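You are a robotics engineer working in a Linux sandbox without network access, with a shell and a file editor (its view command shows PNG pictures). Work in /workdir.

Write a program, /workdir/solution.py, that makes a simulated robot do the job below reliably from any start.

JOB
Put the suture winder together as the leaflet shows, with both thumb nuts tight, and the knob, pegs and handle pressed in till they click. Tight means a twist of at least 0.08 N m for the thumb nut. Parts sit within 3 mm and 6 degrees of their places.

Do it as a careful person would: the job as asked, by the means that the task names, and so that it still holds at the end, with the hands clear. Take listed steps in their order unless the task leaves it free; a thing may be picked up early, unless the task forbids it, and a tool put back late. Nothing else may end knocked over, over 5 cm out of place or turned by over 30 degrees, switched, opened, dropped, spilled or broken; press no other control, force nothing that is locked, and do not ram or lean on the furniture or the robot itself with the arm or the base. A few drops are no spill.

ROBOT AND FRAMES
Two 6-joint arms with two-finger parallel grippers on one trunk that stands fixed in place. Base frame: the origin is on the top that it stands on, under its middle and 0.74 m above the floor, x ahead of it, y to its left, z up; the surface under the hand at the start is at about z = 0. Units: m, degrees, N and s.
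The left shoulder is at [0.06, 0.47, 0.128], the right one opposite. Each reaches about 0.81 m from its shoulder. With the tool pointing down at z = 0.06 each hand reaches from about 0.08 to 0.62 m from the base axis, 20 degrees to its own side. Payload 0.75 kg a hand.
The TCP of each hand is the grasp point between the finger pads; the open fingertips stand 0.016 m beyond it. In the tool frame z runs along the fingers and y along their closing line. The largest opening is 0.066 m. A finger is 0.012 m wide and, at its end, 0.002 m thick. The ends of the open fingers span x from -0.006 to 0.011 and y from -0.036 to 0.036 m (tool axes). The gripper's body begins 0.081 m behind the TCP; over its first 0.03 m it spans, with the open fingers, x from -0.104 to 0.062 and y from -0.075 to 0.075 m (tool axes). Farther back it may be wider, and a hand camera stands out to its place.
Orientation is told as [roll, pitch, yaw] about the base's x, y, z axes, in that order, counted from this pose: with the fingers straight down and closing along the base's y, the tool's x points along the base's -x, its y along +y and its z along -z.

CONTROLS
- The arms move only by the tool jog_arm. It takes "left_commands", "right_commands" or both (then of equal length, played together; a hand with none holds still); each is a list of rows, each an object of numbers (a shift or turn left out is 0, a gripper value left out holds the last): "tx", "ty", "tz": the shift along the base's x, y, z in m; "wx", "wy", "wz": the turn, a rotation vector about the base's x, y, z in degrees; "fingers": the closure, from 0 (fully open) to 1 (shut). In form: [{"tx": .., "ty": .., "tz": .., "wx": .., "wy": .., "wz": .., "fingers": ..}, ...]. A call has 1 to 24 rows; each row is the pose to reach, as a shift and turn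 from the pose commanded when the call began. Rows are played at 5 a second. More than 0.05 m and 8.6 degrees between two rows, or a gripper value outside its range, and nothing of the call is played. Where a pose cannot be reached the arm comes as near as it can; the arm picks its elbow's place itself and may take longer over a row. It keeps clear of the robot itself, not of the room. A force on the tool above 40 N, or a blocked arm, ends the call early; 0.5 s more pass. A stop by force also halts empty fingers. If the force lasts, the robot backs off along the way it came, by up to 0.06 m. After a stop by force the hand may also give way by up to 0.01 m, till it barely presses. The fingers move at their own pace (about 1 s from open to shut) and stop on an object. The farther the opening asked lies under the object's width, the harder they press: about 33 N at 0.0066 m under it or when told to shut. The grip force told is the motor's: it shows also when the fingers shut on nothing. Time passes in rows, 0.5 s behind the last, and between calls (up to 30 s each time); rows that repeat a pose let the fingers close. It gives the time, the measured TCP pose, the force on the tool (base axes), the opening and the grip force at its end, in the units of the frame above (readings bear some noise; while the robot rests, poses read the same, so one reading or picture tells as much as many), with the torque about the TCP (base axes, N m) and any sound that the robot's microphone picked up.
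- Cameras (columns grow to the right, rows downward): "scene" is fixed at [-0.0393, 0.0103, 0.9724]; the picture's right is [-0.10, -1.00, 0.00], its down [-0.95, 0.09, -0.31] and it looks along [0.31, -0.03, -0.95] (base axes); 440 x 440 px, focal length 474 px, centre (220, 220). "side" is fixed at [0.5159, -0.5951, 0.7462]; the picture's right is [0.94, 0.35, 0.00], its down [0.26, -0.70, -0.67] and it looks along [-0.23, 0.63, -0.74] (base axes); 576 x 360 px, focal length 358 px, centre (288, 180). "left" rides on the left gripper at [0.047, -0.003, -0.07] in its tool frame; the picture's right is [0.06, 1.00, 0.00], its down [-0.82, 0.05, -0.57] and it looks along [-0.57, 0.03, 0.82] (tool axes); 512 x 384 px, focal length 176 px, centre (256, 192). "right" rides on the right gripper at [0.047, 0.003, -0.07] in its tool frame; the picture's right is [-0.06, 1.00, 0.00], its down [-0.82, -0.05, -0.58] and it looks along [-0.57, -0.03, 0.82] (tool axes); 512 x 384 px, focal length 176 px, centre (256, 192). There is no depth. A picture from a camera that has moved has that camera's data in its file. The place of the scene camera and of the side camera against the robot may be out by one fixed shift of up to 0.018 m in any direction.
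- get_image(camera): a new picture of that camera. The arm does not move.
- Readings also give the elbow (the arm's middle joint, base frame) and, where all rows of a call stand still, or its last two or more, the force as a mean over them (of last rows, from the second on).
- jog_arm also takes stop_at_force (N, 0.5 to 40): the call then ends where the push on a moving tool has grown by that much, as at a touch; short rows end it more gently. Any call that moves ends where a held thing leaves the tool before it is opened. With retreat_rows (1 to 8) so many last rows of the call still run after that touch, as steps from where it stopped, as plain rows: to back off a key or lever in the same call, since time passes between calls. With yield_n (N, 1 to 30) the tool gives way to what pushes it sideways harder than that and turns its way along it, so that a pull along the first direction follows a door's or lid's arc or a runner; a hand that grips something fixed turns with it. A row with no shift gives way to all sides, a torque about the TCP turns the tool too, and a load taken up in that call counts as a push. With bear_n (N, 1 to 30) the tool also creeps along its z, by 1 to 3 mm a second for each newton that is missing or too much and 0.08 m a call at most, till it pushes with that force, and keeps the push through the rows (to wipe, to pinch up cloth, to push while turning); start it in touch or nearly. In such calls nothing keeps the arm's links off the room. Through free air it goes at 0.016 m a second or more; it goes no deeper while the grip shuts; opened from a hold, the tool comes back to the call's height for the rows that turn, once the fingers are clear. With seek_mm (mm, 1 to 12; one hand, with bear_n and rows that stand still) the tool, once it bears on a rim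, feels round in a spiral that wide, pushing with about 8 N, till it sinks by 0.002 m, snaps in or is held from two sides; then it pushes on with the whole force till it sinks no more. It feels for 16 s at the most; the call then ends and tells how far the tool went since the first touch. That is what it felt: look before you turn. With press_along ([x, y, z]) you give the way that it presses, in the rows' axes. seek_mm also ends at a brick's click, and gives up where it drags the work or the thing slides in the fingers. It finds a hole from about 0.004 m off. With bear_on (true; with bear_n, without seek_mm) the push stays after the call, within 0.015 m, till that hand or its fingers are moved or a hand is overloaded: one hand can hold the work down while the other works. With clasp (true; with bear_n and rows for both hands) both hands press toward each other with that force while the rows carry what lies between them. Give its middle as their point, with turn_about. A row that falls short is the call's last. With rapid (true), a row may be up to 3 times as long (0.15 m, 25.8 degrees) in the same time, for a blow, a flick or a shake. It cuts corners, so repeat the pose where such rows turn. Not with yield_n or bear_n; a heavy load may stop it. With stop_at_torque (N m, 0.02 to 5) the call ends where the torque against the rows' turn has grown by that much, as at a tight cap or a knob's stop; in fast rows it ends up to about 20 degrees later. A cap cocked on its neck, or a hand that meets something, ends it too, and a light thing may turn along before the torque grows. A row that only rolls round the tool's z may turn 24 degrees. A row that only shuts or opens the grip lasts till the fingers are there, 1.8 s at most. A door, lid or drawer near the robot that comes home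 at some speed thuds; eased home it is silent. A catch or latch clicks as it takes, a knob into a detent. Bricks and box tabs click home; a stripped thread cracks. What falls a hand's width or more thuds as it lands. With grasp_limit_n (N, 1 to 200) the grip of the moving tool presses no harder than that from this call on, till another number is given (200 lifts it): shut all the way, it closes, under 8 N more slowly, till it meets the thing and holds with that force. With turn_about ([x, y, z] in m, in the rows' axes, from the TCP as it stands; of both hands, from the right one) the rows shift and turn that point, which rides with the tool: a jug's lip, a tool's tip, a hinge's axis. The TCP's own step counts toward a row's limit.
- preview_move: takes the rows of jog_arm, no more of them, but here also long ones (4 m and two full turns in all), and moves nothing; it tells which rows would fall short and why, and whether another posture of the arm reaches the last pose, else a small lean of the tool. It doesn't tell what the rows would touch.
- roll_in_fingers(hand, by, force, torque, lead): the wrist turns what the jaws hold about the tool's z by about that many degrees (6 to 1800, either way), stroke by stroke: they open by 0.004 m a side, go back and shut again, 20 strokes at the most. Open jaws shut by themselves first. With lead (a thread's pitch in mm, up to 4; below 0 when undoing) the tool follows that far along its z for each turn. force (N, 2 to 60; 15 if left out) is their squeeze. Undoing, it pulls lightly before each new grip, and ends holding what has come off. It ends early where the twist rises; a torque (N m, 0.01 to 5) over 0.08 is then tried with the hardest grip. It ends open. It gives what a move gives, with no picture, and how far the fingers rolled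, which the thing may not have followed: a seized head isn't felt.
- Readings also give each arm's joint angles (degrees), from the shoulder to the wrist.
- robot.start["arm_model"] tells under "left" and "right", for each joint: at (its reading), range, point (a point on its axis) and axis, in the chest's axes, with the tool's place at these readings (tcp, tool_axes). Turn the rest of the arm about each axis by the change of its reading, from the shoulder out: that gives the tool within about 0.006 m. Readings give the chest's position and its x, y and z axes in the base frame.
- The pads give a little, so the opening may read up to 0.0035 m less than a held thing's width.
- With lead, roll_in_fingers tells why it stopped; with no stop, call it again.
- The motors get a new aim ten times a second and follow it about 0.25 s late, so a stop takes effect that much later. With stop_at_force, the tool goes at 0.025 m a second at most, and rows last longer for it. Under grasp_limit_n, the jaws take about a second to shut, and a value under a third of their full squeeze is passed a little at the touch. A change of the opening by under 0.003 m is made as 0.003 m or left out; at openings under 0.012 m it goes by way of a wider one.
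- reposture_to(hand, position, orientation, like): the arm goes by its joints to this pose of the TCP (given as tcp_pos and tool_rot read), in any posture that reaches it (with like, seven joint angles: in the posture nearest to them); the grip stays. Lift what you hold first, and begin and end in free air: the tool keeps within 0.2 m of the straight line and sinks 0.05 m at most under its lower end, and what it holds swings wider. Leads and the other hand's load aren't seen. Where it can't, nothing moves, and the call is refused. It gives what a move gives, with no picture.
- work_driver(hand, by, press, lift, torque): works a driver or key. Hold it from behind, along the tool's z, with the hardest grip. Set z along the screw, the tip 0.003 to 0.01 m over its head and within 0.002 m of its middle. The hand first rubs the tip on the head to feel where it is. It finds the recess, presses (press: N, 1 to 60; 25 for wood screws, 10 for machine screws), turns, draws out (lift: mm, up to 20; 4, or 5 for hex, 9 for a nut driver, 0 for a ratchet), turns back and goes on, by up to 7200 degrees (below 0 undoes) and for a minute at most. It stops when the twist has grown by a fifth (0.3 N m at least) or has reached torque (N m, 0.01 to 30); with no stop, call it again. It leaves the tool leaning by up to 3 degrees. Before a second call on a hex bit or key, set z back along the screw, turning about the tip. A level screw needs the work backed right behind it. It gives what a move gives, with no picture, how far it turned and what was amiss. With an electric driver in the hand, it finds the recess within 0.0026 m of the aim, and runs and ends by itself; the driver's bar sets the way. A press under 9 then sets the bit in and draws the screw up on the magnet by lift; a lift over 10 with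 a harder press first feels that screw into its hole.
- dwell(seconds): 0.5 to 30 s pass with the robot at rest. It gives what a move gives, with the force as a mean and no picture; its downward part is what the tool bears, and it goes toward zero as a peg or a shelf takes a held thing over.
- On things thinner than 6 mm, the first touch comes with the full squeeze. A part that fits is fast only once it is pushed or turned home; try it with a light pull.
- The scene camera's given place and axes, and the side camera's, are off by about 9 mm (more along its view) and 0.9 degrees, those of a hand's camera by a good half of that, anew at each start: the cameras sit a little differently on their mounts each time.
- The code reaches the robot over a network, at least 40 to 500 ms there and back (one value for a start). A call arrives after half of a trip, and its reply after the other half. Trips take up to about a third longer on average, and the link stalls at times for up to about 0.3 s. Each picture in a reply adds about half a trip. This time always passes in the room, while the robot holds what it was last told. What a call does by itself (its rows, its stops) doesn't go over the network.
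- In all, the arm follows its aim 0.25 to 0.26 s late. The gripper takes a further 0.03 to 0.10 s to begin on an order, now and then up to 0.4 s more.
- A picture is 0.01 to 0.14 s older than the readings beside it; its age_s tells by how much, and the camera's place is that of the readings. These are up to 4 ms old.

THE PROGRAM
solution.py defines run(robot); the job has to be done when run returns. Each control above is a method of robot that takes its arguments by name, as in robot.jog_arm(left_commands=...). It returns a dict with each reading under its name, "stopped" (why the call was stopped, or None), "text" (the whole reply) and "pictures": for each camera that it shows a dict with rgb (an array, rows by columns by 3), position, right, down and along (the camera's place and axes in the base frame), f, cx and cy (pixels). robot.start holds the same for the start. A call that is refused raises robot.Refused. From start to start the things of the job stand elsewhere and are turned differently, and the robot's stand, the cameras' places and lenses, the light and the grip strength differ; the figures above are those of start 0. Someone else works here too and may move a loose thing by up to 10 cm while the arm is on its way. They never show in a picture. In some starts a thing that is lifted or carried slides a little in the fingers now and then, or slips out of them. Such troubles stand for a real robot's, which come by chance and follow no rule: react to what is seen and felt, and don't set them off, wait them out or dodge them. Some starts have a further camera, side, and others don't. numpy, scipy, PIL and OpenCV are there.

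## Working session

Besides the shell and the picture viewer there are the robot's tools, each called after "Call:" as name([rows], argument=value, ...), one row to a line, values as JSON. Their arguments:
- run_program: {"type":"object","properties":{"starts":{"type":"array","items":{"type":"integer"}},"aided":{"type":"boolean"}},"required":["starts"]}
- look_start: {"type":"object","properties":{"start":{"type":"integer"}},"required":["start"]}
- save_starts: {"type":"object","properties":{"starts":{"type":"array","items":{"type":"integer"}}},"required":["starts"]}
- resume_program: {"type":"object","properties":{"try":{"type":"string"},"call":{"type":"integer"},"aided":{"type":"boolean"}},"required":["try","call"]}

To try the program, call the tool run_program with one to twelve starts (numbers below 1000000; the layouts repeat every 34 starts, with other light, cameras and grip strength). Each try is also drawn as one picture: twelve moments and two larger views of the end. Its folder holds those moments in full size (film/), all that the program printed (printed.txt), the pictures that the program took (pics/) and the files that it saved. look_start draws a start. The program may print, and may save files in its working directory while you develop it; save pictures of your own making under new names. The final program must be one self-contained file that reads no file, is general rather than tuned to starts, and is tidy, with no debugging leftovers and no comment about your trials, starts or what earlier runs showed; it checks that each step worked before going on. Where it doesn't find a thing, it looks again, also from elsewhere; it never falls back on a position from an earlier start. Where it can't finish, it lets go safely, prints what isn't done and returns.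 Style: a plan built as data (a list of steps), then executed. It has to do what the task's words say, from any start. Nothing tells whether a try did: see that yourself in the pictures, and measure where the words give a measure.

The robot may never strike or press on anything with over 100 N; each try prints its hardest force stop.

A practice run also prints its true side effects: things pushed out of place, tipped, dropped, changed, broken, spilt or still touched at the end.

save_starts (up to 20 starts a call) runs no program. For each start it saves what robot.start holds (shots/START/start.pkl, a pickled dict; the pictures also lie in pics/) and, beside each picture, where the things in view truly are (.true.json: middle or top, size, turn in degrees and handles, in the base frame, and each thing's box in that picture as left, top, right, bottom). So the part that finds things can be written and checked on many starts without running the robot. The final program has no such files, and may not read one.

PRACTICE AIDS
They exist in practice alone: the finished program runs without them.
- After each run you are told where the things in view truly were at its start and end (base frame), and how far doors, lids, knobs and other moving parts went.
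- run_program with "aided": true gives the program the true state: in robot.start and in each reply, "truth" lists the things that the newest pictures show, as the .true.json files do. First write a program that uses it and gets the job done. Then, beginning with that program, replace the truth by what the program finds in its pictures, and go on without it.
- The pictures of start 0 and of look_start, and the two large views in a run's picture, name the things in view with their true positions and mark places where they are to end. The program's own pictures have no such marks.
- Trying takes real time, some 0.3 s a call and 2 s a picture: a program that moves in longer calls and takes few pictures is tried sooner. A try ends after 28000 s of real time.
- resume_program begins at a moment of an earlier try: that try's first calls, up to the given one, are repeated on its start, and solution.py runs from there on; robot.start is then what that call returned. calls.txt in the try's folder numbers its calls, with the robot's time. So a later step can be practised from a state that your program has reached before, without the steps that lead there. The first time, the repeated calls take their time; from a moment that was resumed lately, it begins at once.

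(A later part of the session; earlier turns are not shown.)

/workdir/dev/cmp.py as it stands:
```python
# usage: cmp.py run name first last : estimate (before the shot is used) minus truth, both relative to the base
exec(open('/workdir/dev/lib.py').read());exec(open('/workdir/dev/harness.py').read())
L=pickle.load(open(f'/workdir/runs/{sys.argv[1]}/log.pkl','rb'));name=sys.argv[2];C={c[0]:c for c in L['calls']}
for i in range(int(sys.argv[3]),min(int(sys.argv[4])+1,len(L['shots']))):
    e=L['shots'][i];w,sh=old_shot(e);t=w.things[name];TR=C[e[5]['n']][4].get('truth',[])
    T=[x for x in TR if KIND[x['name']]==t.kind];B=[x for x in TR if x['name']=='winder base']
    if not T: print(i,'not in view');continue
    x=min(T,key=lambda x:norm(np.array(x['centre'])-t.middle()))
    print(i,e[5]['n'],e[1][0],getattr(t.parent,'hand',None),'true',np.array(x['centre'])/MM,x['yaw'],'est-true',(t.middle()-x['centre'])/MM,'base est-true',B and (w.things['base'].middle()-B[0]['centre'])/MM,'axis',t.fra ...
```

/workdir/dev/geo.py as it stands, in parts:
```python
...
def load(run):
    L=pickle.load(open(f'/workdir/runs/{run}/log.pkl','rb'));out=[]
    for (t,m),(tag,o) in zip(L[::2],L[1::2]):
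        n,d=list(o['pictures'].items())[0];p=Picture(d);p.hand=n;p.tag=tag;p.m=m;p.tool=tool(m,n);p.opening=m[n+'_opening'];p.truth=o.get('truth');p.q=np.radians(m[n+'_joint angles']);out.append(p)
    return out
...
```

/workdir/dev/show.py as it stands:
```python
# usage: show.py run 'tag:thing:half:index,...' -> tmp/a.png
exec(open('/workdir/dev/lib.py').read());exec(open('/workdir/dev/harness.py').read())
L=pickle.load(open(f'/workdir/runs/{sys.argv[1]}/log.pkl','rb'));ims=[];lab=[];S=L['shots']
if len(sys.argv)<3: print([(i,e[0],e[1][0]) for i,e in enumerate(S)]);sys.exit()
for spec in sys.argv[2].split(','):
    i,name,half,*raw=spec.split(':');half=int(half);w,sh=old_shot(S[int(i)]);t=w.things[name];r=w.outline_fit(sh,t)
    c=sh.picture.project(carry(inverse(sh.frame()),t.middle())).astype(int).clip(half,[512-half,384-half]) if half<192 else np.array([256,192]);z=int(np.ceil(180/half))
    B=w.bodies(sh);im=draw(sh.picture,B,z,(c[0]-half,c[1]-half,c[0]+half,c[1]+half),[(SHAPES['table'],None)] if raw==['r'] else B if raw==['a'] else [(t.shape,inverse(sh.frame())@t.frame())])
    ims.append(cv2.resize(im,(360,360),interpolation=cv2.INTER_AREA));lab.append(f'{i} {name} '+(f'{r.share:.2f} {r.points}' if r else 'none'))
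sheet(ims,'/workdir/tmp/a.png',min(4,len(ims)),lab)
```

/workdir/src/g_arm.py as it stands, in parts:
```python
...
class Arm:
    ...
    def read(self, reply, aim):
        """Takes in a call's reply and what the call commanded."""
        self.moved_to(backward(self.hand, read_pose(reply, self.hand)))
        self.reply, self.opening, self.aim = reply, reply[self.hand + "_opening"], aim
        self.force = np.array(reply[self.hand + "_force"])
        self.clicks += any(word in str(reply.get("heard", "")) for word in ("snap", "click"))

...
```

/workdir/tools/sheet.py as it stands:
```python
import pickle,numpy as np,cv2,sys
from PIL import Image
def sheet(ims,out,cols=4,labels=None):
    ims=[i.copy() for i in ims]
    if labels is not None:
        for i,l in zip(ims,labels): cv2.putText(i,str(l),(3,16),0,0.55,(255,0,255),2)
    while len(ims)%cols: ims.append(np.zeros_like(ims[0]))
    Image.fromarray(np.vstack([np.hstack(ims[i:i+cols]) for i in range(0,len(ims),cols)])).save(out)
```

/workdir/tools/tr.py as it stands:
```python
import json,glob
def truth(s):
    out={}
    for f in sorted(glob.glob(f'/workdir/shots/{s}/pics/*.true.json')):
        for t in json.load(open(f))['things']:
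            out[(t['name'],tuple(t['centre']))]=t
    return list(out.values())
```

```bash
cd /workdir; ls runs | tail -3; cut -c1-230 runs/025_start3/dev.txt | sed -n '/== mount winding/,$p'
```

```text
023_start3
024_start3
025_start3
== mount winding wheel call 51 shot 18 t 102 real 54
find winding wheel 1 [(2.29,[456,-229,14])]
   seated? [-18.66 248.5 ] 28.64
   plan 0.23 right 
   reach 0.99 ['base', 'rest', 'block']
   reach 0.99 ['base', 'rest']
   closed 25.0 32.6
   in hand 0.85 [-0.93 -0.09 -1.08  0.28 -0.58  0.18] ['base', 'rest']
   in hand 0.94 [-0.92 -0.11 -1.19  0.31 -0.56  0.16] ['base', 'block']
   in hand 0.94 [-0.92 -0.13 -1.21  0.35 -0.57  0.17] ['base', 'block']
   feed short 35.4 off 0.9 F [0. 1. 4.] op 25.0 
   feed short 29.9 off 0.7 F [2. 2. 4.] op 25.0 
   feed short 24.2 off 0.8 F [3. 3. 3.] op 25.0 
   feed short 17.7 off 0.4 F [-0.  0.  3.] op 25.0 
   feed short 12.4 off 0.5 F [1. 2. 4.] op 25.0 
   feed short 8.6 off 0.4 F [1. 3. 3.] op 25.0 
   feed short 4.2 off 0.4 F [1. 3. 3.] op 25.0 
   feed short 0.9 off 0.3 F [ 3.  6. 10.] op 25.0 
   in hand 0.94 [-0.9  -0.14 -1.3   0.3  -0.57  0.18] ['base']
   seated? [1.18 0.18] 0.33
   seated? [1.18 0.18] 0.33
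Done: mount the winding wheel.
== mount crank wheel call 81 shot 26 t 156 real 79
find crank wheel 1 [(2.2,[502,-384,14])]
   seated? [-18.6  330.14] 70.01
   plan 0.2 right 
   reach 0.86 []
   reach ((0.83), (0.82)) []
   closed 24.8 33.1
   in hand ((0.71), (0.71)) [-0.6   0.09 -0.21 -0.03 -0.6  -0.66] []
   in hand ((0.66), (0.68)) [-0.48  0.16 -0.39 -0.02 -0.51 -1.22] ['base', 'block']
   in hand ((0.65), (0.68)) [-0.42  0.19 -0.48 -0.   -0.49 -1.81] ['base', 'block']
   feed short 36.3 off 1.0 F [4. 4. 3.] op 24.8 
   feed short 30.4 off 1.0 F [1. 1. 6.] op 24.8 
   feed short 25.3 off 0.7 F [3. 3. 4.] op 24.8 
   feed short 19.9 off 0.9 F [0. 3. 3.] op 24.8 
   feed short 14.1 off 0.7 F [1. 3. 3.] op 24.8 
   feed short 9.6 off 0.7 F [1. 4. 4.] op 24.8 
   feed short 4.5 off 0.8 F [1. 3. 4.] op 24.8 
   feed short 1.4 off 0.8 F [0. 4. 9.] op 24.8 
   in hand ((0.56), (0.57)) [-0.47  0.16 -1.    0.22 -0.96 -2.23] ['base']
   seated? [3.07 0.64] 1.36
   seated? [3.07 0.64] 1.36
Done: mount the crank wheel.
== mount first nut call 110 shot 34 t 193 real 98
find first nut 1 [(2.05,[121,-278,6])]
   seated? [-47.41 319.53] 0.14
   plan 0.98 right 
   reach ((0.7), (0.7)) ['base', 'block']
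   reach ((0.67), (0.73)) ['base', 'block']
   closed 20.7 32.8
Mishap with the first nut: the first nut slipped out of the right hand.
find first nut 1 [(1.75,[156,-281,6]),(1.02,[156,-283,11]),(0.97,[157,-282,11])]
find first nut 1 [(1.94,[156,-281,6]),(0.28,[313,-23,54])]
   seated? [-47.26 302.14] 0.13
   plan 0.97 right 
   reach ((0.71), (0.69)) ['base', 'block']
   reach 0.87 ['base', 'block']
   closed 20.6 32.8
   in hand ((0.78), (0.72)) [-0.16 -0.14  0.94  0.35 -0.92  0.1 ] ['base', 'block']
   in hand ((0.77), (0.79)) [-0.61 -0.11  0.94  0.47 -2.52  0.2 ] ['base']
   in hand ((0.8), (0.8)) [-1.06 -0.16  1.06  0.64 -4.15  0.28] ['base']
   feed short 6.6 off 1.0 F [-2. -2.  2.] op 20.6 
   seated? [6.03 0.66] 0.9
   seated? [6.03 0.66] 0.9
Done: mount the first nut.
== tighten first nut call 145 shot 45 t 239 real 121
   screwing 0.36 right -160.0 160.0
   reach ((0.77), (0.83)) ['base', 'rest']
   reach ((0.76), (0.89)) ['base', 'rest']
   shut [ 30.3  -35.07  67.72] q6 -157.4 lag -0.03 F [ 0.6  1.5 -0.2] T [0.04, -0.1, 0.03] op 20.6  252.4
   rolled [ 30.06 -35.65  68.39] q6 162.0 lag 0.53 F [-2.1 -2.6  0.7] T [-0.1, 0.07, -0.02] op 20.6  257.5
None
   shut [ 29.92 -34.74  69.42] q6 -157.0 lag 0.00 F [ 6.5 12.2  4.1] T [-0.32, 0.08, 0.05] op 20.6  266.6
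   rolled [ 29.32 -35.78  70.42] q6 162.5 lag 0.50 F [1.6 3.2 0.4] T [-0.16, 0.13, 0.01] op 20.6  271.7
None
   shut [ 30.87 -35.32  67.84] q6 -157.6 lag -0.04 F [1.  3.5 1. ] T [0.04, 0.09, 0.03] op 20.7  280.2
   rolled [ 30.58 -35.19  68.23] q6 162.0 lag 0.39 F [ 0.6  2.1 -0.2] T [-0.2, 0.18, -0.02] op 20.7  285.3
None
   shut [ 30.86 -35.21  69.37] q6 -157.1 lag -0.13 F [0.9 2.1 0.3] T [0.19, 0.03, -0.03] op 20.8  291.5
   rolled [ 30.31 -35.97  69.52] q6 162.1 lag 0.69 F [ 2.6  3.8 -0.7] T [-0.14, 0.09, 0.0] op 20.8  296.6
None
   shut [ 29.96 -35.34  67.54] q6 -157.7 lag -0.20 F [-0.2 -2.1  0.2] T [0.13, 0.06, 0.0] op 20.8  305.0
   rolled [ 29.53 -35.71  68.12] q6 161.4 lag 0.68 F [2.  2.9 0. ] T [-0.09, 0.1, -0.03] op 20.7  310.0
None
   shut [ 30.25 -35.46  68.64] q6 -158.0 lag -0.06 F [ 1.5  4.1 -0.2] T [0.07, 0.11, -0.01] op 20.7  317.5
   rolled [ 29.26 -35.28  69.83] q6 161.3 lag 0.67 F [1.8 1.6 1. ] T [-0.04, 0.06, 0.01] op 20.7  322.5
None
   shut [ 30.95 -35.72  68.11] q6 -157.1 lag -0.13 F [ 3.   5.2 -0.8] T [-0.15, 0.17, 0.01] op 20.6  331.2
   rolled [ 30.57 -35.39  68.42] q6 162.2 lag 0.58 F [5.1 6.8 1.7] T [-0.17, 0.13, -0.02] op 20.6  336.6
None
   shut [ 30.6  -35.09  69.02] q6 -157.2 lag 0.18 F [-3.8 -5.4  0.1] T [0.26, -0.21, 0.02] op 20.4  342.8
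   rolled [ 30.22 -35.86  69.82] q6 162.2 lag 0.73 F [ 2.3  3.4 -0.4] T [-0.05, 0.1, 0.03] op 20.4  347.9
None
   shut [ 30.18 -35.05  67.74] q6 -157.4 lag 0.10 F [-2.1 -4.  -0.3] T [0.23, -0.04, -0.02] op 20.6  356.3
   rolled [ 29.04 -35.46  68.93] q6 162.0 lag 0.68 F [3.3 4.4 1.1] T [-0.19, 0.13, -0.04] op 20.4  361.4
None
   shut [ 30.47 -35.38  68.41] q6 -157.3 lag 0.12 F [-1.6 -3.6  0.4] T [0.22, -0.06, 0.02] op 20.6  368.7
   rolled [ 29.88 -35.23  69.22] q6 162.2 lag 0.61 F [-0.4 -1.1  0. ] T [0.03, 0.04, -0.01] op 20.6  373.8
None
   shut [ 30.66 -35.4   67.24] q6 -157.3 lag -0.15 F [1.1 2.1 0.1] T [-0.19, 0.12, -0.02] op 20.6  382.0
   rolled [ 30.16 -35.26  67.55] q6 162.1 lag 0.46 F [5.9 9.2 1.9] T [-0.17, 0.23, 0.04] op 20.6  387.4
None
   shut [ 30.54 -35.38  68.26] q6 -157.1 lag -0.03 F [-4.8 -8.3 -0.3] T [0.24, -0.05, -0.01] op 20.7  393.6
   rolled [ 29.86 -35.13  69.86] q6 162.2 lag 0.63 F [0.9 2.4 1. ] T [0.05, 0.04, 0.01] op 20.7  398.7
None
   shut [ 30.59 -34.88  69.15] q6 -157.4 lag 0.01 F [-3.1 -6.5 -1. ] T [0.07, 0.07, 0.01] op 20.8  406.2
   rolled [ 29.59 -35.01  69.43] q6 162.0 lag 0.57 F [1.6 4.9 0.5] T [-0.05, 0.07, -0.04] op 20.8  411.7
None
   shut [ 29.92 -34.65  67.24] q6 -157.6 lag 0.02 F [4.  6.6 0.5] T [-0.21, 0.14, 0.03] op 20.7  420.4
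   rolled [ 29.9  -34.94  67.93] q6 161.9 lag 0.53 F [2.8 5.  0.7] T [-0.16, 0.12, 0.0] op 20.7  425.4
None
(array([ 29.99, -35.9 ,  53.17]), 119.0) (array([ 28.88, -36.76,  32.17]), 95.0)
Done: tighten the first nut.
== mount second nut call 271 shot 48 t 430 real 202
find second nut 1 [(1.8,[344,-225,6])]
   seated? [-46.84 144.4 ] 0.13
   plan 0.47 right 
   reach 0.87 ['base', 'block']
   reach 0.93 ['base']
   closed 20.4 33.3
   in hand 0.89 [-0.31  0.1   0.93 -0.54 -2.95 -0.02] ['base', 'block']
   in hand ((0.84), (0.86)) [ 0.05 -0.07  0.62  0.05  0.11  0.01] ['base', 'block']
   in hand ((0.64), (0.65)) [ 0.11 -0.08  0.64 -0.1   0.92  0.05] ['base', 'block']
   feed short 6.4 off 0.2 F [4. 6. 8.] op 20.4 
   seated? [6.22 0.53] 0.85
   seated? [6.22 0.53] 0.85
Done: mount the second nut.
== tighten second nut call 291 shot 55 t 456 real 215
   screwing 0.33 right -160.0 160.0
   reach ((0.76), (0.78)) ['base']
   reach ((0.66), (0.66)) ['base']
   shut [92.55 11.52 67.2 ] q6 -157.4 lag 0.03 F [ 3.2  5.9 -0.2] T [-0.12, 0.17, -0.04] op 20.6  471.4
   rolled [92.63 11.32 66.61] q6 162.2 lag 0.47 F [-4.1 -3.6 -1.7] T [-0.09, 0.11, 0.03] op 20.6  477.0
None
   shut [92.67 11.72 67.51] q6 -157.5 lag 0.20 F [-1.6 -1.8 -0.3] T [0.09, -0.11, 0.02] op 20.6  483.3
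   rolled [92.53 11.33 66.61] q6 162.0 lag 0.65 F [-3.6 -3.4 -1.5] T [0.16, 0.11, -0.02] op 20.6  488.7
None
   shut [92.56 11.64 67.61] q6 -157.6 lag 0.36 F [-0.2  1.5 -0.7] T [-0.05, 0.07, -0.01] op 20.6  495.0
   rolled [92.45 11.54 66.91] q6 162.0 lag 0.78 F [3.2 3.5 0. ] T [-0.11, 0.31, 0.01] op 20.6  500.1
None
   shut [92.6  12.13 67.82] q6 -157.5 lag -0.09 F [ 0.   0.  -0.7] T [0.1, -0.03, -0.04] op 20.6  506.4
   rolled [91.76 11.8  67.01] q6 161.7 lag 0.69 F [ 2.4  1.8 -1.6] T [-0.13, 0.31, 0.0] op 20.6  511.4
None
   shut [92.76 11.53 68.7 ] q6 -157.5 lag 0.02 F [-5.4 -4.3  1. ] T [0.15, -0.11, 0.0] op 20.7  519.9
   rolled [92.65 11.33 68.08] q6 161.7 lag 0.83 F [-1.7 -2.1  0.7] T [0.02, 0.23, -0.02] op 20.7  525.0
None
   shut [92.59 11.84 68.89] q6 -157.3 lag 0.25 F [-4.8 -5.2 -1. ] T [0.17, -0.12, 0.02] op 20.8  531.2
   rolled [92.25 11.37 68.28] q6 162.3 lag 0.73 F [0.2 1.7 0.1] T [-0.12, 0.35, 0.02] op 20.8  536.2
None
   shut [92.66 11.54 68.99] q6 -157.2 lag 0.33 F [-4.3 -4.  -0.4] T [0.13, -0.09, 0.01] op 20.8  542.4
   rolled [92.95 11.42 68.7 ] q6 112.6 lag 0.16 F [-0.6 -1.1 -0.4] T [0.21, -0.17, -0.04] op 20.3  548.2
stopped in row 3 (right hand): the torque grew by the amount asked; the commanded pose is now the measured one
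     more [92.94 11.32 68.8 ] q6 112.8 lag 0.95 F [ 0.1 -0.1  0.1] T [0.12, -0.07, 0.19] op 20.3  549.8
     more [92.95 11.32 68.79] q6 113.9 lag 0.89 F [ 1.  -0.2  0.6] T [0.11, -0.04, 0.16] op 20.3  550.5
     more [92.94 11.32 68.8 ] q6 114.9 lag 0.84 F [ 0.8 -0.1  0.6] T [0.1, -0.09, 0.16] op 20.3  551.3
     more [92.94 11.32 68.7 ] q6 115.9 lag 0.85 F [0.5 0.8 0. ] T [0.11, -0.09, 0.17] op 20.3  552.0
     more [92.94 11.32 68.8 ] q6 116.9 lag 0.86 F [-3.7 -3.3  0. ] T [0.22, -0.18, 0.17] op 20.3  552.8
     more [92.94 11.32 68.8 ] q6 117.8 lag 0.94 F [ 1.8  0.4 -0.3] T [0.1, -0.06, 0.15] op 20.3  553.6
     more [92.94 11.32 68.8 ] q6 119.1 lag 0.66 F [-0.5  1.  -1. ] T [0.07, -0.03, 0.16] op 20.3  554.3
     more [92.94 11.32 68.8 ] q6 119.8 lag 0.97 F [ 0.6 -0.7  0.8] T [0.12, -0.05, 0.17] op 20.3  555.0
     more [92.94 11.32 68.81] q6 121.2 lag 0.53 F [-0.8  1.3  0. ] T [0.09, -0.05, 0.16] op 20.3  555.8
     more [92.94 11.22 68.8 ] q6 121.9 lag 0.86 F [ 0.7 -0.8 -0.2] T [0.07, -0.09, 0.16] op 20.3  556.5
     more [92.63 11.25 68.8 ] q6 124.6 lag 1.11 F [3.7 5.9 0.3] T [-0.16, 0.1, 0.26] op 20.6  557.3
     more [92.11 11.09 68.8 ] q6 127.5 lag 1.29 F [ 3.9  6.7 -0.1] T [-0.17, 0.1, 0.32] op 20.6  558.1
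     more [91.31 11.15 68.7 ] q6 130.4 lag 1.37 F [4.3 6.4 0.2] T [-0.19, 0.13, 0.34] op 20.6  558.8
     more [90.8  11.18 68.71] q6 133.2 lag 1.51 F [ 6.2 10.5  0.9] T [-0.23, 0.1, 0.35] op 20.6  559.6
     more [90.87 11.08 68.73] q6 136.5 lag 1.28 F [ 7.2  8.8 -0.2] T [-0.13, 0.14, 0.32] op 20.7  560.3
     more [90.39 11.31 68.83] q6 139.8 lag 0.94 F [ 4.3  5.4 -1.5] T [-0.06, 0.17, 0.2] op 20.6  561.1
     more [89.52 11.78 68.73] q6 142.8 lag 0.92 F [ 2.6  5.4 -2.7] T [-0.08, 0.18, 0.24] op 20.3  561.8
     more [89.12 11.91 68.73] q6 145.7 lag 1.11 F [ 2.6  6.2 -1.6] T [-0.05, 0.16, 0.31] op 20.3  562.5
     more [88.61 11.85 68.63] q6 148.5 lag 1.27 F [5.2 8.9 0.1] T [-0.1, 0.15, 0.31] op 20.3  563.3
     more [88.23 12.07 68.82] q6 151.6 lag 1.12 F [-0.4  1.9 -6.6] T [0.13, -0.05, 0.13] op 20.1  564.0
     more [87.85 12.4  68.93] q6 155.1 lag 0.65 F [-0.2  2.2 -7.2] T [0.49, -0.08, 0.1] op 19.6  564.8
     more [87.74 12.21 69.02] q6 157.7 lag 1.02 F [ 0.7  2.1 -6.5] T [0.36, 0.0, 0.17] op 19.3  565.5
     more [87.53 12.13 69.13] q6 160.8 lag 0.97 F [-0.4  2.  -5.6] T [0.34, 0.01, 0.27] op 19.1  566.3
     more [87.26 12.55 69.23] q6 164.2 lag 0.58 F [ 6.2  8.8 -3.2] T [0.05, 0.16, 0.16] op 18.7  567.0
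   shut [112.27  25.02  70.42] q6 -155.5 lag 0.14 F [-2.1 -2.6 -1.9] T [0.19, -0.06, -0.02] op 0.0  580.6
   rolled [112.58  26.61  70.77] q6 164.2 lag 0.45 F [ 1.2 -0.3 -1.3] T [0.16, -0.06, 0.02] op 0.0  586.1
None
   shut [110.3   29.56  68.99] q6 -154.9 lag 0.07 F [4.8 6.1 0.6] T [0.2, -0.1, -0.03] op 0.0  600.0
   rolled [112.26  28.71  68.38] q6 164.4 lag 0.71 F [-1.   0.1 -0.9] T [0.1, 0.01, -0.05] op 0.0  605.1
None
   shut [108.29  29.12  68.46] q6 -154.1 lag 0.03 F [-4.4 -4.2 -0.8] T [0.22, -0.07, 0.01] op 0.0  619.5
   rolled [110.87  29.72  67.76] q6 165.5 lag 0.42 F [-2.1 -1.3 -1.1] T [-0.17, 0.12, 0.03] op 0.0  624.7
None
   shut [108.09  30.34  68.36] q6 -154.1 lag 0.19 F [-4.  -2.4 -2.3] T [0.25, -0.08, 0.0] op 0.0  640.2
   rolled [108.62  30.79  67.69] q6 165.7 lag 0.38 F [-0.1  0.6 -1.1] T [0.06, 0.04, -0.01] op 0.0  645.3
None
   shut [91.25 12.76 68.34] q6 -154.8 lag -0.49 F [ 5.  -3.6  4. ] T [-0.15, 0.27, -0.05] op 20.6  658.5
   rolled [91.11 12.47 68.37] q6 -148.1 lag 0.53 F [ -5.  -12.5   0.1] T [0.23, -0.14, 0.06] op 20.8  660.2
stopped in row 3 (right hand): the torque grew by the amount asked; the commanded pose is now the measured one
     more [91.1  12.37 68.35] q6 -147.3 lag 0.66 F [-0.7 -6.2 -0.5] T [-0.11, 0.01, 0.12] op 20.8  661.7
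     more [91.1  12.37 68.35] q6 -146.4 lag 0.76 F [ 3.2 -1.2  0.2] T [-0.14, 0.05, 0.16] op 20.8  662.4
     more [91.1  12.37 68.36] q6 -145.5 lag 0.87 F [ 3.6 -0.7  0.1] T [-0.23, 0.06, 0.12] op 20.8  663.2
     more [91.   12.38 68.36] q6 -144.5 lag 0.86 F [-0.8 -5.6 -0.1] T [-0.17, -0.04, 0.12] op 20.8  663.9
     more [91.   12.38 68.36] q6 -143.4 lag 0.76 F [-1.9 -5.8 -0.6] T [-0.08, -0.15, 0.16] op 20.8  664.7
     more [91.   12.37 68.36] q6 -142.6 lag 0.97 F [-0.6 -6.6  0.1] T [-0.04, -0.14, 0.15] op 20.8  665.4
     more [91.01 12.38 68.35] q6 -141.2 lag 0.55 F [ 4.  -0.6  0.5] T [-0.37, 0.07, 0.17] op 20.8  666.2
     more [90.91 12.39 68.35] q6 -140.5 lag 0.85 F [ 4.  -2.1 -0.2] T [-0.3, 0.06, 0.17] op 20.8  666.9
     more [90.9  12.39 68.35] q6 -139.5 lag 0.85 F [-0.7 -5.7 -0.4] T [-0.17, 0.02, 0.15] op 20.8  667.7
     more [90.9  12.39 68.35] q6 -138.8 lag 1.16 F [-1.4 -5.5  0.2] T [-0.13, -0.04, 0.14] op 20.8  668.4
     more [90.8  12.39 68.36] q6 -135.5 lag 0.86 F [ 1.5 -2.4  0.5] T [-0.36, 0.05, 0.17] op 20.8  669.2
     more [90.7  12.4  68.36] q6 -132.6 lag 0.95 F [ 0.4 -3.4  1.2] T [-0.32, 0.1, 0.22] op 20.8  669.9
     more [90.71 12.5  68.45] q6 -129.7 lag 1.07 F [ 1.9 -2.3  2.8] T [-0.24, 0.17, 0.2] op 20.7  670.7
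     more [90.7  12.4  68.45] q6 -126.6 lag 0.97 F [ 1.  -4.3  0.6] T [-0.2, 0.05, 0.22] op 20.7  671.5
     more [90.6  12.4  68.46] q6 -123.6 lag 0.97 F [ 1.  -4.   1.5] T [-0.23, 0.02, 0.17] op 20.7  672.2
     more [90.36 12.03 68.46] q6 -120.5 lag 0.88 F [ 2.4 -1.7  0.7] T [0.06, 0.01, 0.13] op 20.6  673.0
     more [90.26 12.04 68.36] q6 -117.8 lag 1.15 F [7.8 2.9 4.7] T [-0.28, 0.13, 0.25] op 20.6  673.7
     more [90.26 12.13 68.37] q6 -115.1 lag 1.46 F [ 3.1 -0.6  2. ] T [-0.32, 0.06, 0.29] op 20.6  674.5
     more [89.84 11.86 68.25] q6 -111.7 lag 1.07 F [ 3.2 -0.2  2.6] T [-0.37, 0.05, 0.27] op 20.4  675.2
     more [89.6  11.39 68.26] q6 -108.7 lag 1.09 F [-1.  -4.6  1.2] T [-0.16, 0.04, 0.25] op 20.4  676.0
     more [89.27 11.01 68.35] q6 -105.7 lag 1.10 F [3.6 0.1 3.8] T [-0.38, 0.08, 0.23] op 20.4  676.8
     more [88.92 10.54 68.45] q6 -102.3 lag 0.72 F [ 0.  -5.6  0.2] T [0.08, 0.01, 0.12] op 20.4  677.5
     more [88.51 10.47 68.25] q6 -99.6 lag 0.98 F [ 2.  -2.5  0.9] T [-0.14, 0.23, 0.18] op 20.6  678.2
     more [88.07 10.11 68.25] q6 -96.8 lag 1.21 F [ 0.  -2.4 -0.5] T [-0.17, 0.12, 0.28] op 20.6  679.0
     more [87.73  9.73 68.15] q6 -93.9 lag 1.25 F [ 1.9  0.8 -0.2] T [-0.21, 0.15, 0.32] op 20.7  679.8
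     more [86.99  9.39 68.25] q6 -90.6 lag 0.96 F [ 2.2  0.7 -0.6] T [-0.21, 0.14, 0.29] op 20.7  680.5
     more [86.45  9.13 68.25] q6 -87.8 lag 1.19 F [3.2 2.8 0.6] T [-0.23, 0.1, 0.29] op 20.8  681.2
     more [85.73  9.08 68.16] q6 -84.4 lag 0.82 F [5.7 7.4 3.1] T [-0.22, 0.07, 0.29] op 20.8  682.0
     more [85.24  9.12 68.16] q6 -81.3 lag 0.64 F [6.4 6.4 3.2] T [-0.27, 0.09, 0.23] op 20.8  682.8
     more [84.95  9.13 68.14] q6 -78.7 lag 1.04 F [0.5 0.4 0.4] T [-0.21, 0.03, 0.2] op 20.8  683.5
     more [84.04  9.3  68.15] q6 -75.5 lag 0.85 F [4.1 6.1 0.5] T [-0.12, 0.24, 0.2] op 20.6  684.2
     more [83.86  9.52 68.26] q6 -73.1 lag 1.43 F [0.7 2.7 0.7] T [-0.16, 0.12, 0.3] op 20.6  685.0
     more [83.57  9.74 68.36] q6 -70.1 lag 1.50 F [ 5.   5.7 -0.1] T [-0.15, 0.16, 0.41] op 20.6  685.8
     more [83.34  9.55 68.37] q6 -67.1 lag 1.48 F [6.7 9.5 0.1] T [-0.19, 0.07, 0.45] op 20.6  686.5
     more [82.35  9.83 68.37] q6 -64.0 lag 1.35 F [ 7.5  9.7 -0.2] T [-0.19, 0.14, 0.4] op 20.6  687.2
     more [81.89 10.26 68.36] q6 -61.0 lag 1.33 F [ 2.8  3.6 -2.7] T [-0.16, 0.14, 0.4] op 20.4  688.0
     more [81.31 10.5  68.65] q6 -58.2 lag 1.56 F [-1.3  0.  -4.4] T [0.31, -0.24, 0.4] op 20.3  688.8
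     more [80.81 10.54 68.66] q6 -55.2 lag 1.53 F [ 6.8  9.1 -0.5] T [-0.04, 0.13, 0.45] op 20.3  689.5
     more [80.12 10.79 68.36] q6 -52.2 lag 1.61 F [ 7.2 10.4  0.2] T [-0.1, 0.22, 0.4] op 20.1  690.2
     more [79.45 11.24 68.76] q6 -48.6 lag 1.03 F [ 6.8 10.9 -0.4] T [-0.03, 0.23, 0.28] op 19.6  691.0
     more [78.89 11.78 68.87] q6 -45.7 lag 1.11 F [12.2 17.7  0.7] T [-0.04, 0.23, 0.27] op 19.2  691.8
     more [78.81 10.89 69.06] q6 -42.8 lag 1.17 F [ 5.2  6.7 -3.3] T [0.43, -0.1, 0.28] op 18.7  692.5
     more [75.84 11.7  69.27] q6 -39.5 lag 0.89 F [17.  25.3  0.2] T [0.02, 0.13, 0.24] op 15.0  693.2
     more [71.35 -1.2  69.99] q6 -35.8 lag -0.16 F [-5.2 -7.9 -2.3] T [0.12, -0.2, 0.03] op 0.0  695.5
     more [69.5  -1.67 70.36] q6 -33.4 lag 0.41 F [0.4 0.6 0.7] T [-0.03, -0.04, 0.06] op 0.0  697.0
(array([92.28,  9.67, 53.24]), 95.0) (array([ 28.88, -35.72,  32.19]), 94.0)
Done: tighten the second nut.
== mount handle call 481 shot 58 t 701 real 338
find handle 1 [(1.98,[389,-360,7])]
  twins [1.68, 1.38]
   plan 6.12 right detour
   reach 0.98 []
   reach 1.0 []
   closed 14.5 32.9
   in hand 0.99 [ 1.32 -0.13 -1.44  0.07  2.7   0.46] []
   put down inf
Mishap with the handle: there is no place to put the handle down.
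   put down inf
Mishap with the handle: there is no place to put the handle down.
   put down inf
Mishap with the handle: there is no place to put the handle down.
Giving up: the handle won't go into its place.
Not done: mount the handle, mount the first peg, mount the second peg.
   put down inf
The right hand isn't clear: there is no place to put the handle down.
calls 493 shots 63 real 358 cpu 41
```

```bash
cd /workdir; cat > tmp/t1.py <<'EOF'
exec(open('/workdir/dev/lib.py').read())
L=pickle.load(open(f'/workdir/runs/{sys.argv[1]}/log.pkl','rb'));a,b=int(sys.argv[2]),int(sys.argv[3])
for n,tag,k,args,o in L['calls']:
    if a<=n<=b and k=='jog_arm' and 'right_commands' in args:
        R=args['right_commands'];r=R[-1]
        if abs(r.get('wz',0))>30 and 'stop_at_torque' in args:
            print(n,len(R),round(r['wz']),(np.array(o['right_tcp_pos'])/MM).round(1),'T',o['right_ft_torque'],'F',o['right_force'],o['right_opening'],o.get('heard',''),o['stopped'])
    if a<=n<=b and o.get('heard'): print(n,'HEARD',o['heard'])
print([c[4]['text'] for c in L['calls'] if c[0]==int(sys.argv[4])][0][:1800])
EOF
python3 tmp/t1.py 025_start3 145 271 264; grep -n "rolled\|array" runs/024_start3/dev.txt | cut -c1-200 | head -30
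```

```text
156 6 -113 [312.7 -26.4  71.2] T [0.03, -0.05, 0.01] F [0.4, -1.2, -0.1] 0.0206  None
157 6 -113 [312.5 -26.1  71.3] T [-0.04, -0.1, 0.03] F [2.2, 3.0, 0.3] 0.0206  None
158 5 -94 [312.3 -26.3  71.5] T [-0.1, 0.07, -0.02] F [-2.1, -2.6, 0.7] 0.0206  None
166 6 -113 [313.  -27.2  73.3] T [0.09, -0.05, 0.04] F [-2.5, -3.4, 0.0] 0.0206  None
167 6 -113 [311.6 -26.6  73.3] T [-0.24, 0.07, 0.01] F [-1.2, -2.0, 0.2] 0.0206  None
168 5 -94 [312.1 -25.6  73.5] T [-0.16, 0.13, 0.01] F [1.6, 3.2, 0.4] 0.0206  None
175 6 -113 [312.8 -26.8  70.9] T [-0.02, 0.0, 0.03] F [3.4, 5.3, 0.0] 0.0207  None
176 6 -113 [312.6 -26.9  71. ] T [0.01, -0.04, -0.01] F [-0.5, 0.3, 0.8] 0.0207  None
177 5 -94 [312.8 -26.8  71.3] T [-0.2, 0.18, -0.02] F [0.6, 2.1, -0.2] 0.0207  None
182 6 -113 [312.3 -27.4  72.6] T [-0.09, 0.04, 0.01] F [-0.7, -0.7, -0.9] 0.0208  None
183 6 -113 [312.4 -26.6  72.5] T [-0.17, 0.16, -0.04] F [5.5, 10.5, 0.7] 0.0208  None
184 5 -94 [312.  -26.6  72.6] T [-0.14, 0.09, 0.0] F [2.6, 3.8, -0.7] 0.0208  None
191 6 -113 [312.6 -27.   70.7] T [0.15, -0.22, 0.02] F [-5.1, -7.7, 0.2] 0.0208  None
192 6 -113 [311.9 -26.7  71.1] T [0.0, -0.05, 0.01] F [-4.4, -5.3, 0.3] 0.0208  None
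193 5 -94 [312.2 -25.8  71.2] T [-0.09, 0.1, -0.03] F [2.0, 2.9, 0.0] 0.0207  None
199 6 -113 [312.5 -26.3  72.2] T [-0.19, 0.18, -0.02] F [1.5, 2.0, 0.2] 0.0207  None
200 6 -113 [312.3 -26.4  72.8] T [-0.17, 0.09, 0.03] F [-1.0, -1.5, -0.2] 0.0207  None
201 5 -94 [312.6 -25.5  72.9] T [-0.04, 0.06, 0.01] F [1.8, 1.6, 1.0] 0.0207  None
208 6 -113 [312.1 -26.5  71.5] T [-0.22, 0.09, 0.0] F [2.8, 4.1, 0.0] 0.0206  None
209 6 -113 [312.6 -26.2  71.8] T [-0.19, 0.12, 0.03] F [4.8, 8.1, 1.1] 0.0206  None
210 5 -94 [312.6 -26.8  71.5] T [-0.17, 0.13, -0.02] F [5.1, 6.8, 1.7] 0.0206  None
215 6 -113 [312.6 -27.   72.8] T [-0.07, 0.06, -0.01] F [-0.3, -1.1, 0.0] 0.0204  None
216 6 -113 [312.2 -26.6  72.8] T [-0.19, 0.07, 0.0] F [4.0, 7.3, 1.6] 0.0204  None
217 5 -94 [312.1 -26.5  72.9] T [-0.05, 0.1, 0.03] F [2.3, 3.4, -0.4] 0.0204  None
224 6 -113 [313.3 -27.1  71. ] T [0.14, -0.07, -0.01] F [1.9, 0.1, 0.8] 0.0204  None
225 6 -113 [311.8 -26.5  71.2] T [-0.03, -0.05, 0.02] F [-3.0, -4.2, 0.7] 0.0204  None
226 5 -94 [312.4 -25.3  72. ] T [-0.19, 0.13, -0.04] F [3.3, 4.4, 1.1] 0.0204  None
232 6 -113 [312.  -26.6  71.8] T [-0.01, -0.15, 0.0] F [-0.8, -0.5, 0.2] 0.0206  None
233 6 -113 [312.2 -26.3  72.1] T [-0.16, 0.12, -0.01] F [0.3, 1.0, -0.3] 0.0206  None
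234 5 -94 [312.7 -26.1  72.3] T [0.03, 0.04, -0.01] F [-0.4, -1.1, 0.0] 0.0206  None
241 6 -113 [312.2 -26.8  70.8] T [-0.13, 0.13, -0.01] F [0.0, 0.4, 0.1] 0.0206  None
242 6 -113 [312.7 -26.   71.2] T [-0.16, 0.1, 0.01] F [0.8, 2.4, 0.1] 0.0206  None
243 5 -94 [312.7 -26.4  70.6] T [-0.17, 0.23, 0.04] F [5.9, 9.2, 1.9] 0.0206  None
248 6 -113 [312.3 -26.4  73.1] T [-0.06, 0.01, 0.04] F [-3.0, -4.7, -1.9] 0.0207  None
249 6 -113 [312.6 -26.   73.1] T [-0.29, 0.14, 0.01] F [2.5, 5.4, 3.2] 0.0207  None
250 5 -94 [312.8 -26.1  72.9] T [0.05, 0.04, 0.01] F [0.9, 2.4, 1.0] 0.0207  None
256 6 -113 [313.  -26.8  72.5] T [0.09, -0.1, 0.02] F [-2.6, -4.1, 0.3] 0.0208  None
257 6 -113 [312.7 -26.3  72.5] T [-0.22, 0.19, 0.0] F [4.0, 7.5, 2.9] 0.0208  None
258 5 -94 [312.9 -25.8  72.5] T [-0.05, 0.07, -0.04] F [1.6, 4.9, 0.5] 0.0208  None
265 6 -113 [313.1 -26.9  70.5] T [-0.18, 0.18, 0.01] F [2.5, 4.4, -0.3] 0.0207  None
266 6 -113 [312.7 -26.7  70.7] T [0.06, -0.02, -0.03] F [-1.8, -1.9, -0.3] 0.0207  None
267 5 -94 [313.  -26.1  71. ] T [-0.16, 0.12, 0.0] F [2.8, 5.0, 0.7] 0.0207  None
time: 420.4
left_tcp_pos: [0.2875, 0.4353, 0.3268]
left_tool_rot: [-3.1, -0.2, -2.1]
left_force: [-0.1, 0.3, 0.1]
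left_ft_torque: [-0.03, -0.01, -0.03]
left_opening: 0.066
left_finger_force: 0.0
left_joint angles: [6.0, -21.6, 0.0, 92.7, 3.3, 108.5, 4.9]
left_elbow: [0.0051, 0.476, 0.4291]
right_tcp_pos: [0.3133, -0.0261, 0.0703]
right_tool_rot: [-1.8, -1.2, -143.4]
right_force: [4.0, 6.6, 0.5]
right_ft_torque: [-0.21, 0.14, 0.03]
right_opening: 0.0207
right_finger_force: 33.3
right_joint angles: [59.5, 34.9, 0.0, 68.6, 2.2, 76.9, -157.7]
right_elbow: [0.1721, -0.2801, 0.34]
right joints allow a turn about the tool's z of: [330.0, -10.0]
chest position: [0.0001, -0.0, 0.128]
chest axes: [[1.0, 0.0, 0.0], [0.0, 1.0, 0.0], [0.0, 0.0, 1.0]]
83:(array([ 29.74, -37.64,  59.22]), 8.0) (array([ 28.69, -37.48,  32.22]), 95.0)
86:   rolled [ 28.82 -35.2   68.52] q6 162.1 lag 0.74 F [-0.2  0.7 -0.3] T [-0.1, 0.25, 0.02] op 20.6  249.5
88:(array([ 29.74, -37.63,  58.22]), 48.0) (array([ 28.69, -37.48,  32.22]), 95.0)
91:   rolled [ 30.28 -35.72  66.93] q6 161.8 lag 0.51 F [0.8 2.2 0.3] T [-0.16, 0.16, 0.01] op 20.6  262.6
93:(array([ 29.74, -37.63,  57.22]), 91.0) (array([ 28.69, -37.48,  32.22]), 95.0)
96:   rolled [ 30.47 -35.73  66.95] q6 162.3 lag 0.81 F [-1.9 -2.5 -0.5] T [0.11, -0.01, 0.01] op 20.7  274.2
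98:(array([ 29.74, -37.63,  56.22]), 133.0) (array([ 28.69, -37.48,  32.22]), 95.0)
101:   rolled [ 29.61 -35.56  68.41] q6 161.6 lag 0.79 F [-1.5 -1.   0.1] T [-0.07, 0.14, 0.01] op 20.7  287.4
103:(array([ 29.74, -37.63,  56.22]), 176.0) (array([ 28.69, -37.48,  32.22]), 95.0)
106:   rolled [ 29.51 -35.35  68.33] q6 161.9 lag 0.61 F [3.3 5.3 0. ] T [-0.21, 0.31, 0.04] op 20.8  300.4
108:(array([ 29.73, -37.63,  55.22]), -143.0) (array([ 28.69, -37.48,  32.22]), 95.0)
111:   rolled [ 29.28 -35.54  68.05] q6 162.4 lag 0.61 F [0.4 0.4 0. ] T [-0.16, 0.23, 0.02] op 20.8  311.8
113:(array([ 29.73, -37.62,  54.22]), -103.0) (array([ 28.69, -37.48,  32.22]), 95.0)
116:   rolled [ 30.08 -35.5   67.36] q6 138.2 lag 0.23 F [ 2.5  4.5 -0.8] T [0.02, 0.14, 0.09] op 20.6  324.1
126:(array([ 29.73, -37.62,  53.22]), -18.0) (array([ 28.69, -37.48,  32.22]), 95.0)
```

```bash
cd /workdir; python3 dev/cmp.py 025_start3 "first nut" 39 50; python3 dev/cmp.py 025_start3 "second nut" 50 58; python3 dev/show.py 025_start3 '44:first nut:50:r,46:first nut:50:r,47:first nut:50:r,57:second nut:50:r'; grep -n "nut" runs/025_start3/printed.txt | head; ls runs/025_start3
```

```text
39 129 r None true [ 153. -281.    6.] 164.0 est-true [ 2.56 -0.   -0.05] base est-true [ 2.11  0.17 -0.27] axis [-0.  0.  1.]
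40 131 r None true [ 153. -281.    6.] 164.0 est-true [ 2.49 -0.37 -0.04] base est-true [ 2.04  0.14 -0.27] axis [-0. -0.  1.]
41 135 r right true [ 154. -280.   41.] 164.0 est-true [ 2.19 -0.13 -0.23] base est-true [ 2.01  0.13 -0.28] axis [-0.   -0.01  1.  ]
42 138 r right true [313. -26.  76.] -81.0 est-true [ 1.49 -0.69 -0.93] base est-true [ 1.99  0.13 -0.28] axis [-0.    0.01  1.  ]
43 140 r right true [311. -25.  66.] -81.0 est-true [ 1.9  -0.63 -0.14] base est-true [ 2.01  0.11 -0.28] axis [0.01 0.01 1.  ]
44 145 r None true [313. -24.  53.] -82.0 est-true [ 0.87 -0.18  6.08] base est-true [ 2.04  0.1  -0.28] axis [0. 0. 1.]
45 148 r None true [313. -24.  53.] -82.0 est-true [ 1.84 -0.22  5.53] base est-true [ 2.03  0.11 -0.27] axis [0. 0. 1.]
46 150 r None true [313. -24.  53.] -82.0 est-true [ 0.65 -2.26  5.3 ] base est-true [ 2.01  0.09 -0.28] axis [0. 0. 1.]
47 269 r None true [314. -24.  53.] 119.0 est-true [-0.94 -2.87  4.96] base est-true [ 2.01  0.1  -0.28] axis [0. 0. 1.]
48 273 r None true [314. -24.  53.] 119.0 est-true [ 0.82 -0.24 -0.47] base est-true [ 2.01  0.1  -0.28] axis [0. 0. 1.]
49 276 r None true [314. -24.  53.] 119.0 est-true [ 0.82 -0.24 -0.47] base est-true [ 2.01  0.1  -0.28] axis [0. 0. 1.]
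50 278 r None true [314. -24.  53.] 119.0 est-true [ 0.84 -0.27 -0.48] base est-true [ 2.02  0.08 -0.28] axis [0. 0. 1.]
50 278 r None true [ 342. -224.    6.] 110.0 est-true [ 1.76 -0.45 -0.18] base est-true [ 2.02  0.08 -0.28] axis [0. 0. 1.]
51 282 r right true [ 342. -223.   42.] 110.0 est-true [ 2.32 -0.76 -0.71] base est-true [ 2.01  0.05 -0.29] axis [ 0. -0.  1.]
52 284 r right true [365. -78.  79.] 6.0 est-true [ 1.95 -1.47 -0.77] base est-true [ 2.01  0.05 -0.29] axis [-0.   -0.01  1.  ]
53 286 r right true [366. -82.  72.] 6.0 est-true [ 1.64 -0.22 -0.36] base est-true [ 2.    0.03 -0.29] axis [0. 0. 1.]
54 291 r None true [365. -82.  59.] 6.0 est-true [ 1.93 -0.28 -0.13] base est-true [ 2.01  0.03 -0.29] axis [-0. -0.  1.]
55 294 r None true [365. -82.  59.] 6.0 est-true [ 2.14 -0.37 -0.54] base est-true [ 1.99  0.02 -0.29] axis [0. 0. 1.]
56 296 r None true [365. -82.  59.] 6.0 est-true [ 2.14 -0.45 -0.45] base est-true [ 1.98  0.01 -0.29] axis [0. 0. 1.]
57 479 r None true [365. -82.  53.] 95.0 est-true [ 2.23 -0.3   5.63] base est-true [ 0.97 -0.99 -0.29] axis [ 0. -0.  1.]
58 483 r None true [365. -82.  53.] 95.0 est-true [ 2.13 -0.38 -0.55] base est-true [ 0.97 -0.99 -0.29] axis [0. 0. 1.]
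1:Mishap with the first nut: the first nut slipped out of the right hand.
calls.txt
dev.txt
film
film.png
log.pkl
pics
printed.txt
snaps.txt
solution.py
state_m_crank_wheel.pkl
state_m_first_nut.pkl
state_m_handle.pkl
state_m_second_nut.pkl
state_m_winding_wheel.pkl
state_t_first_nut.pkl
state_t_second_nut.pkl
```

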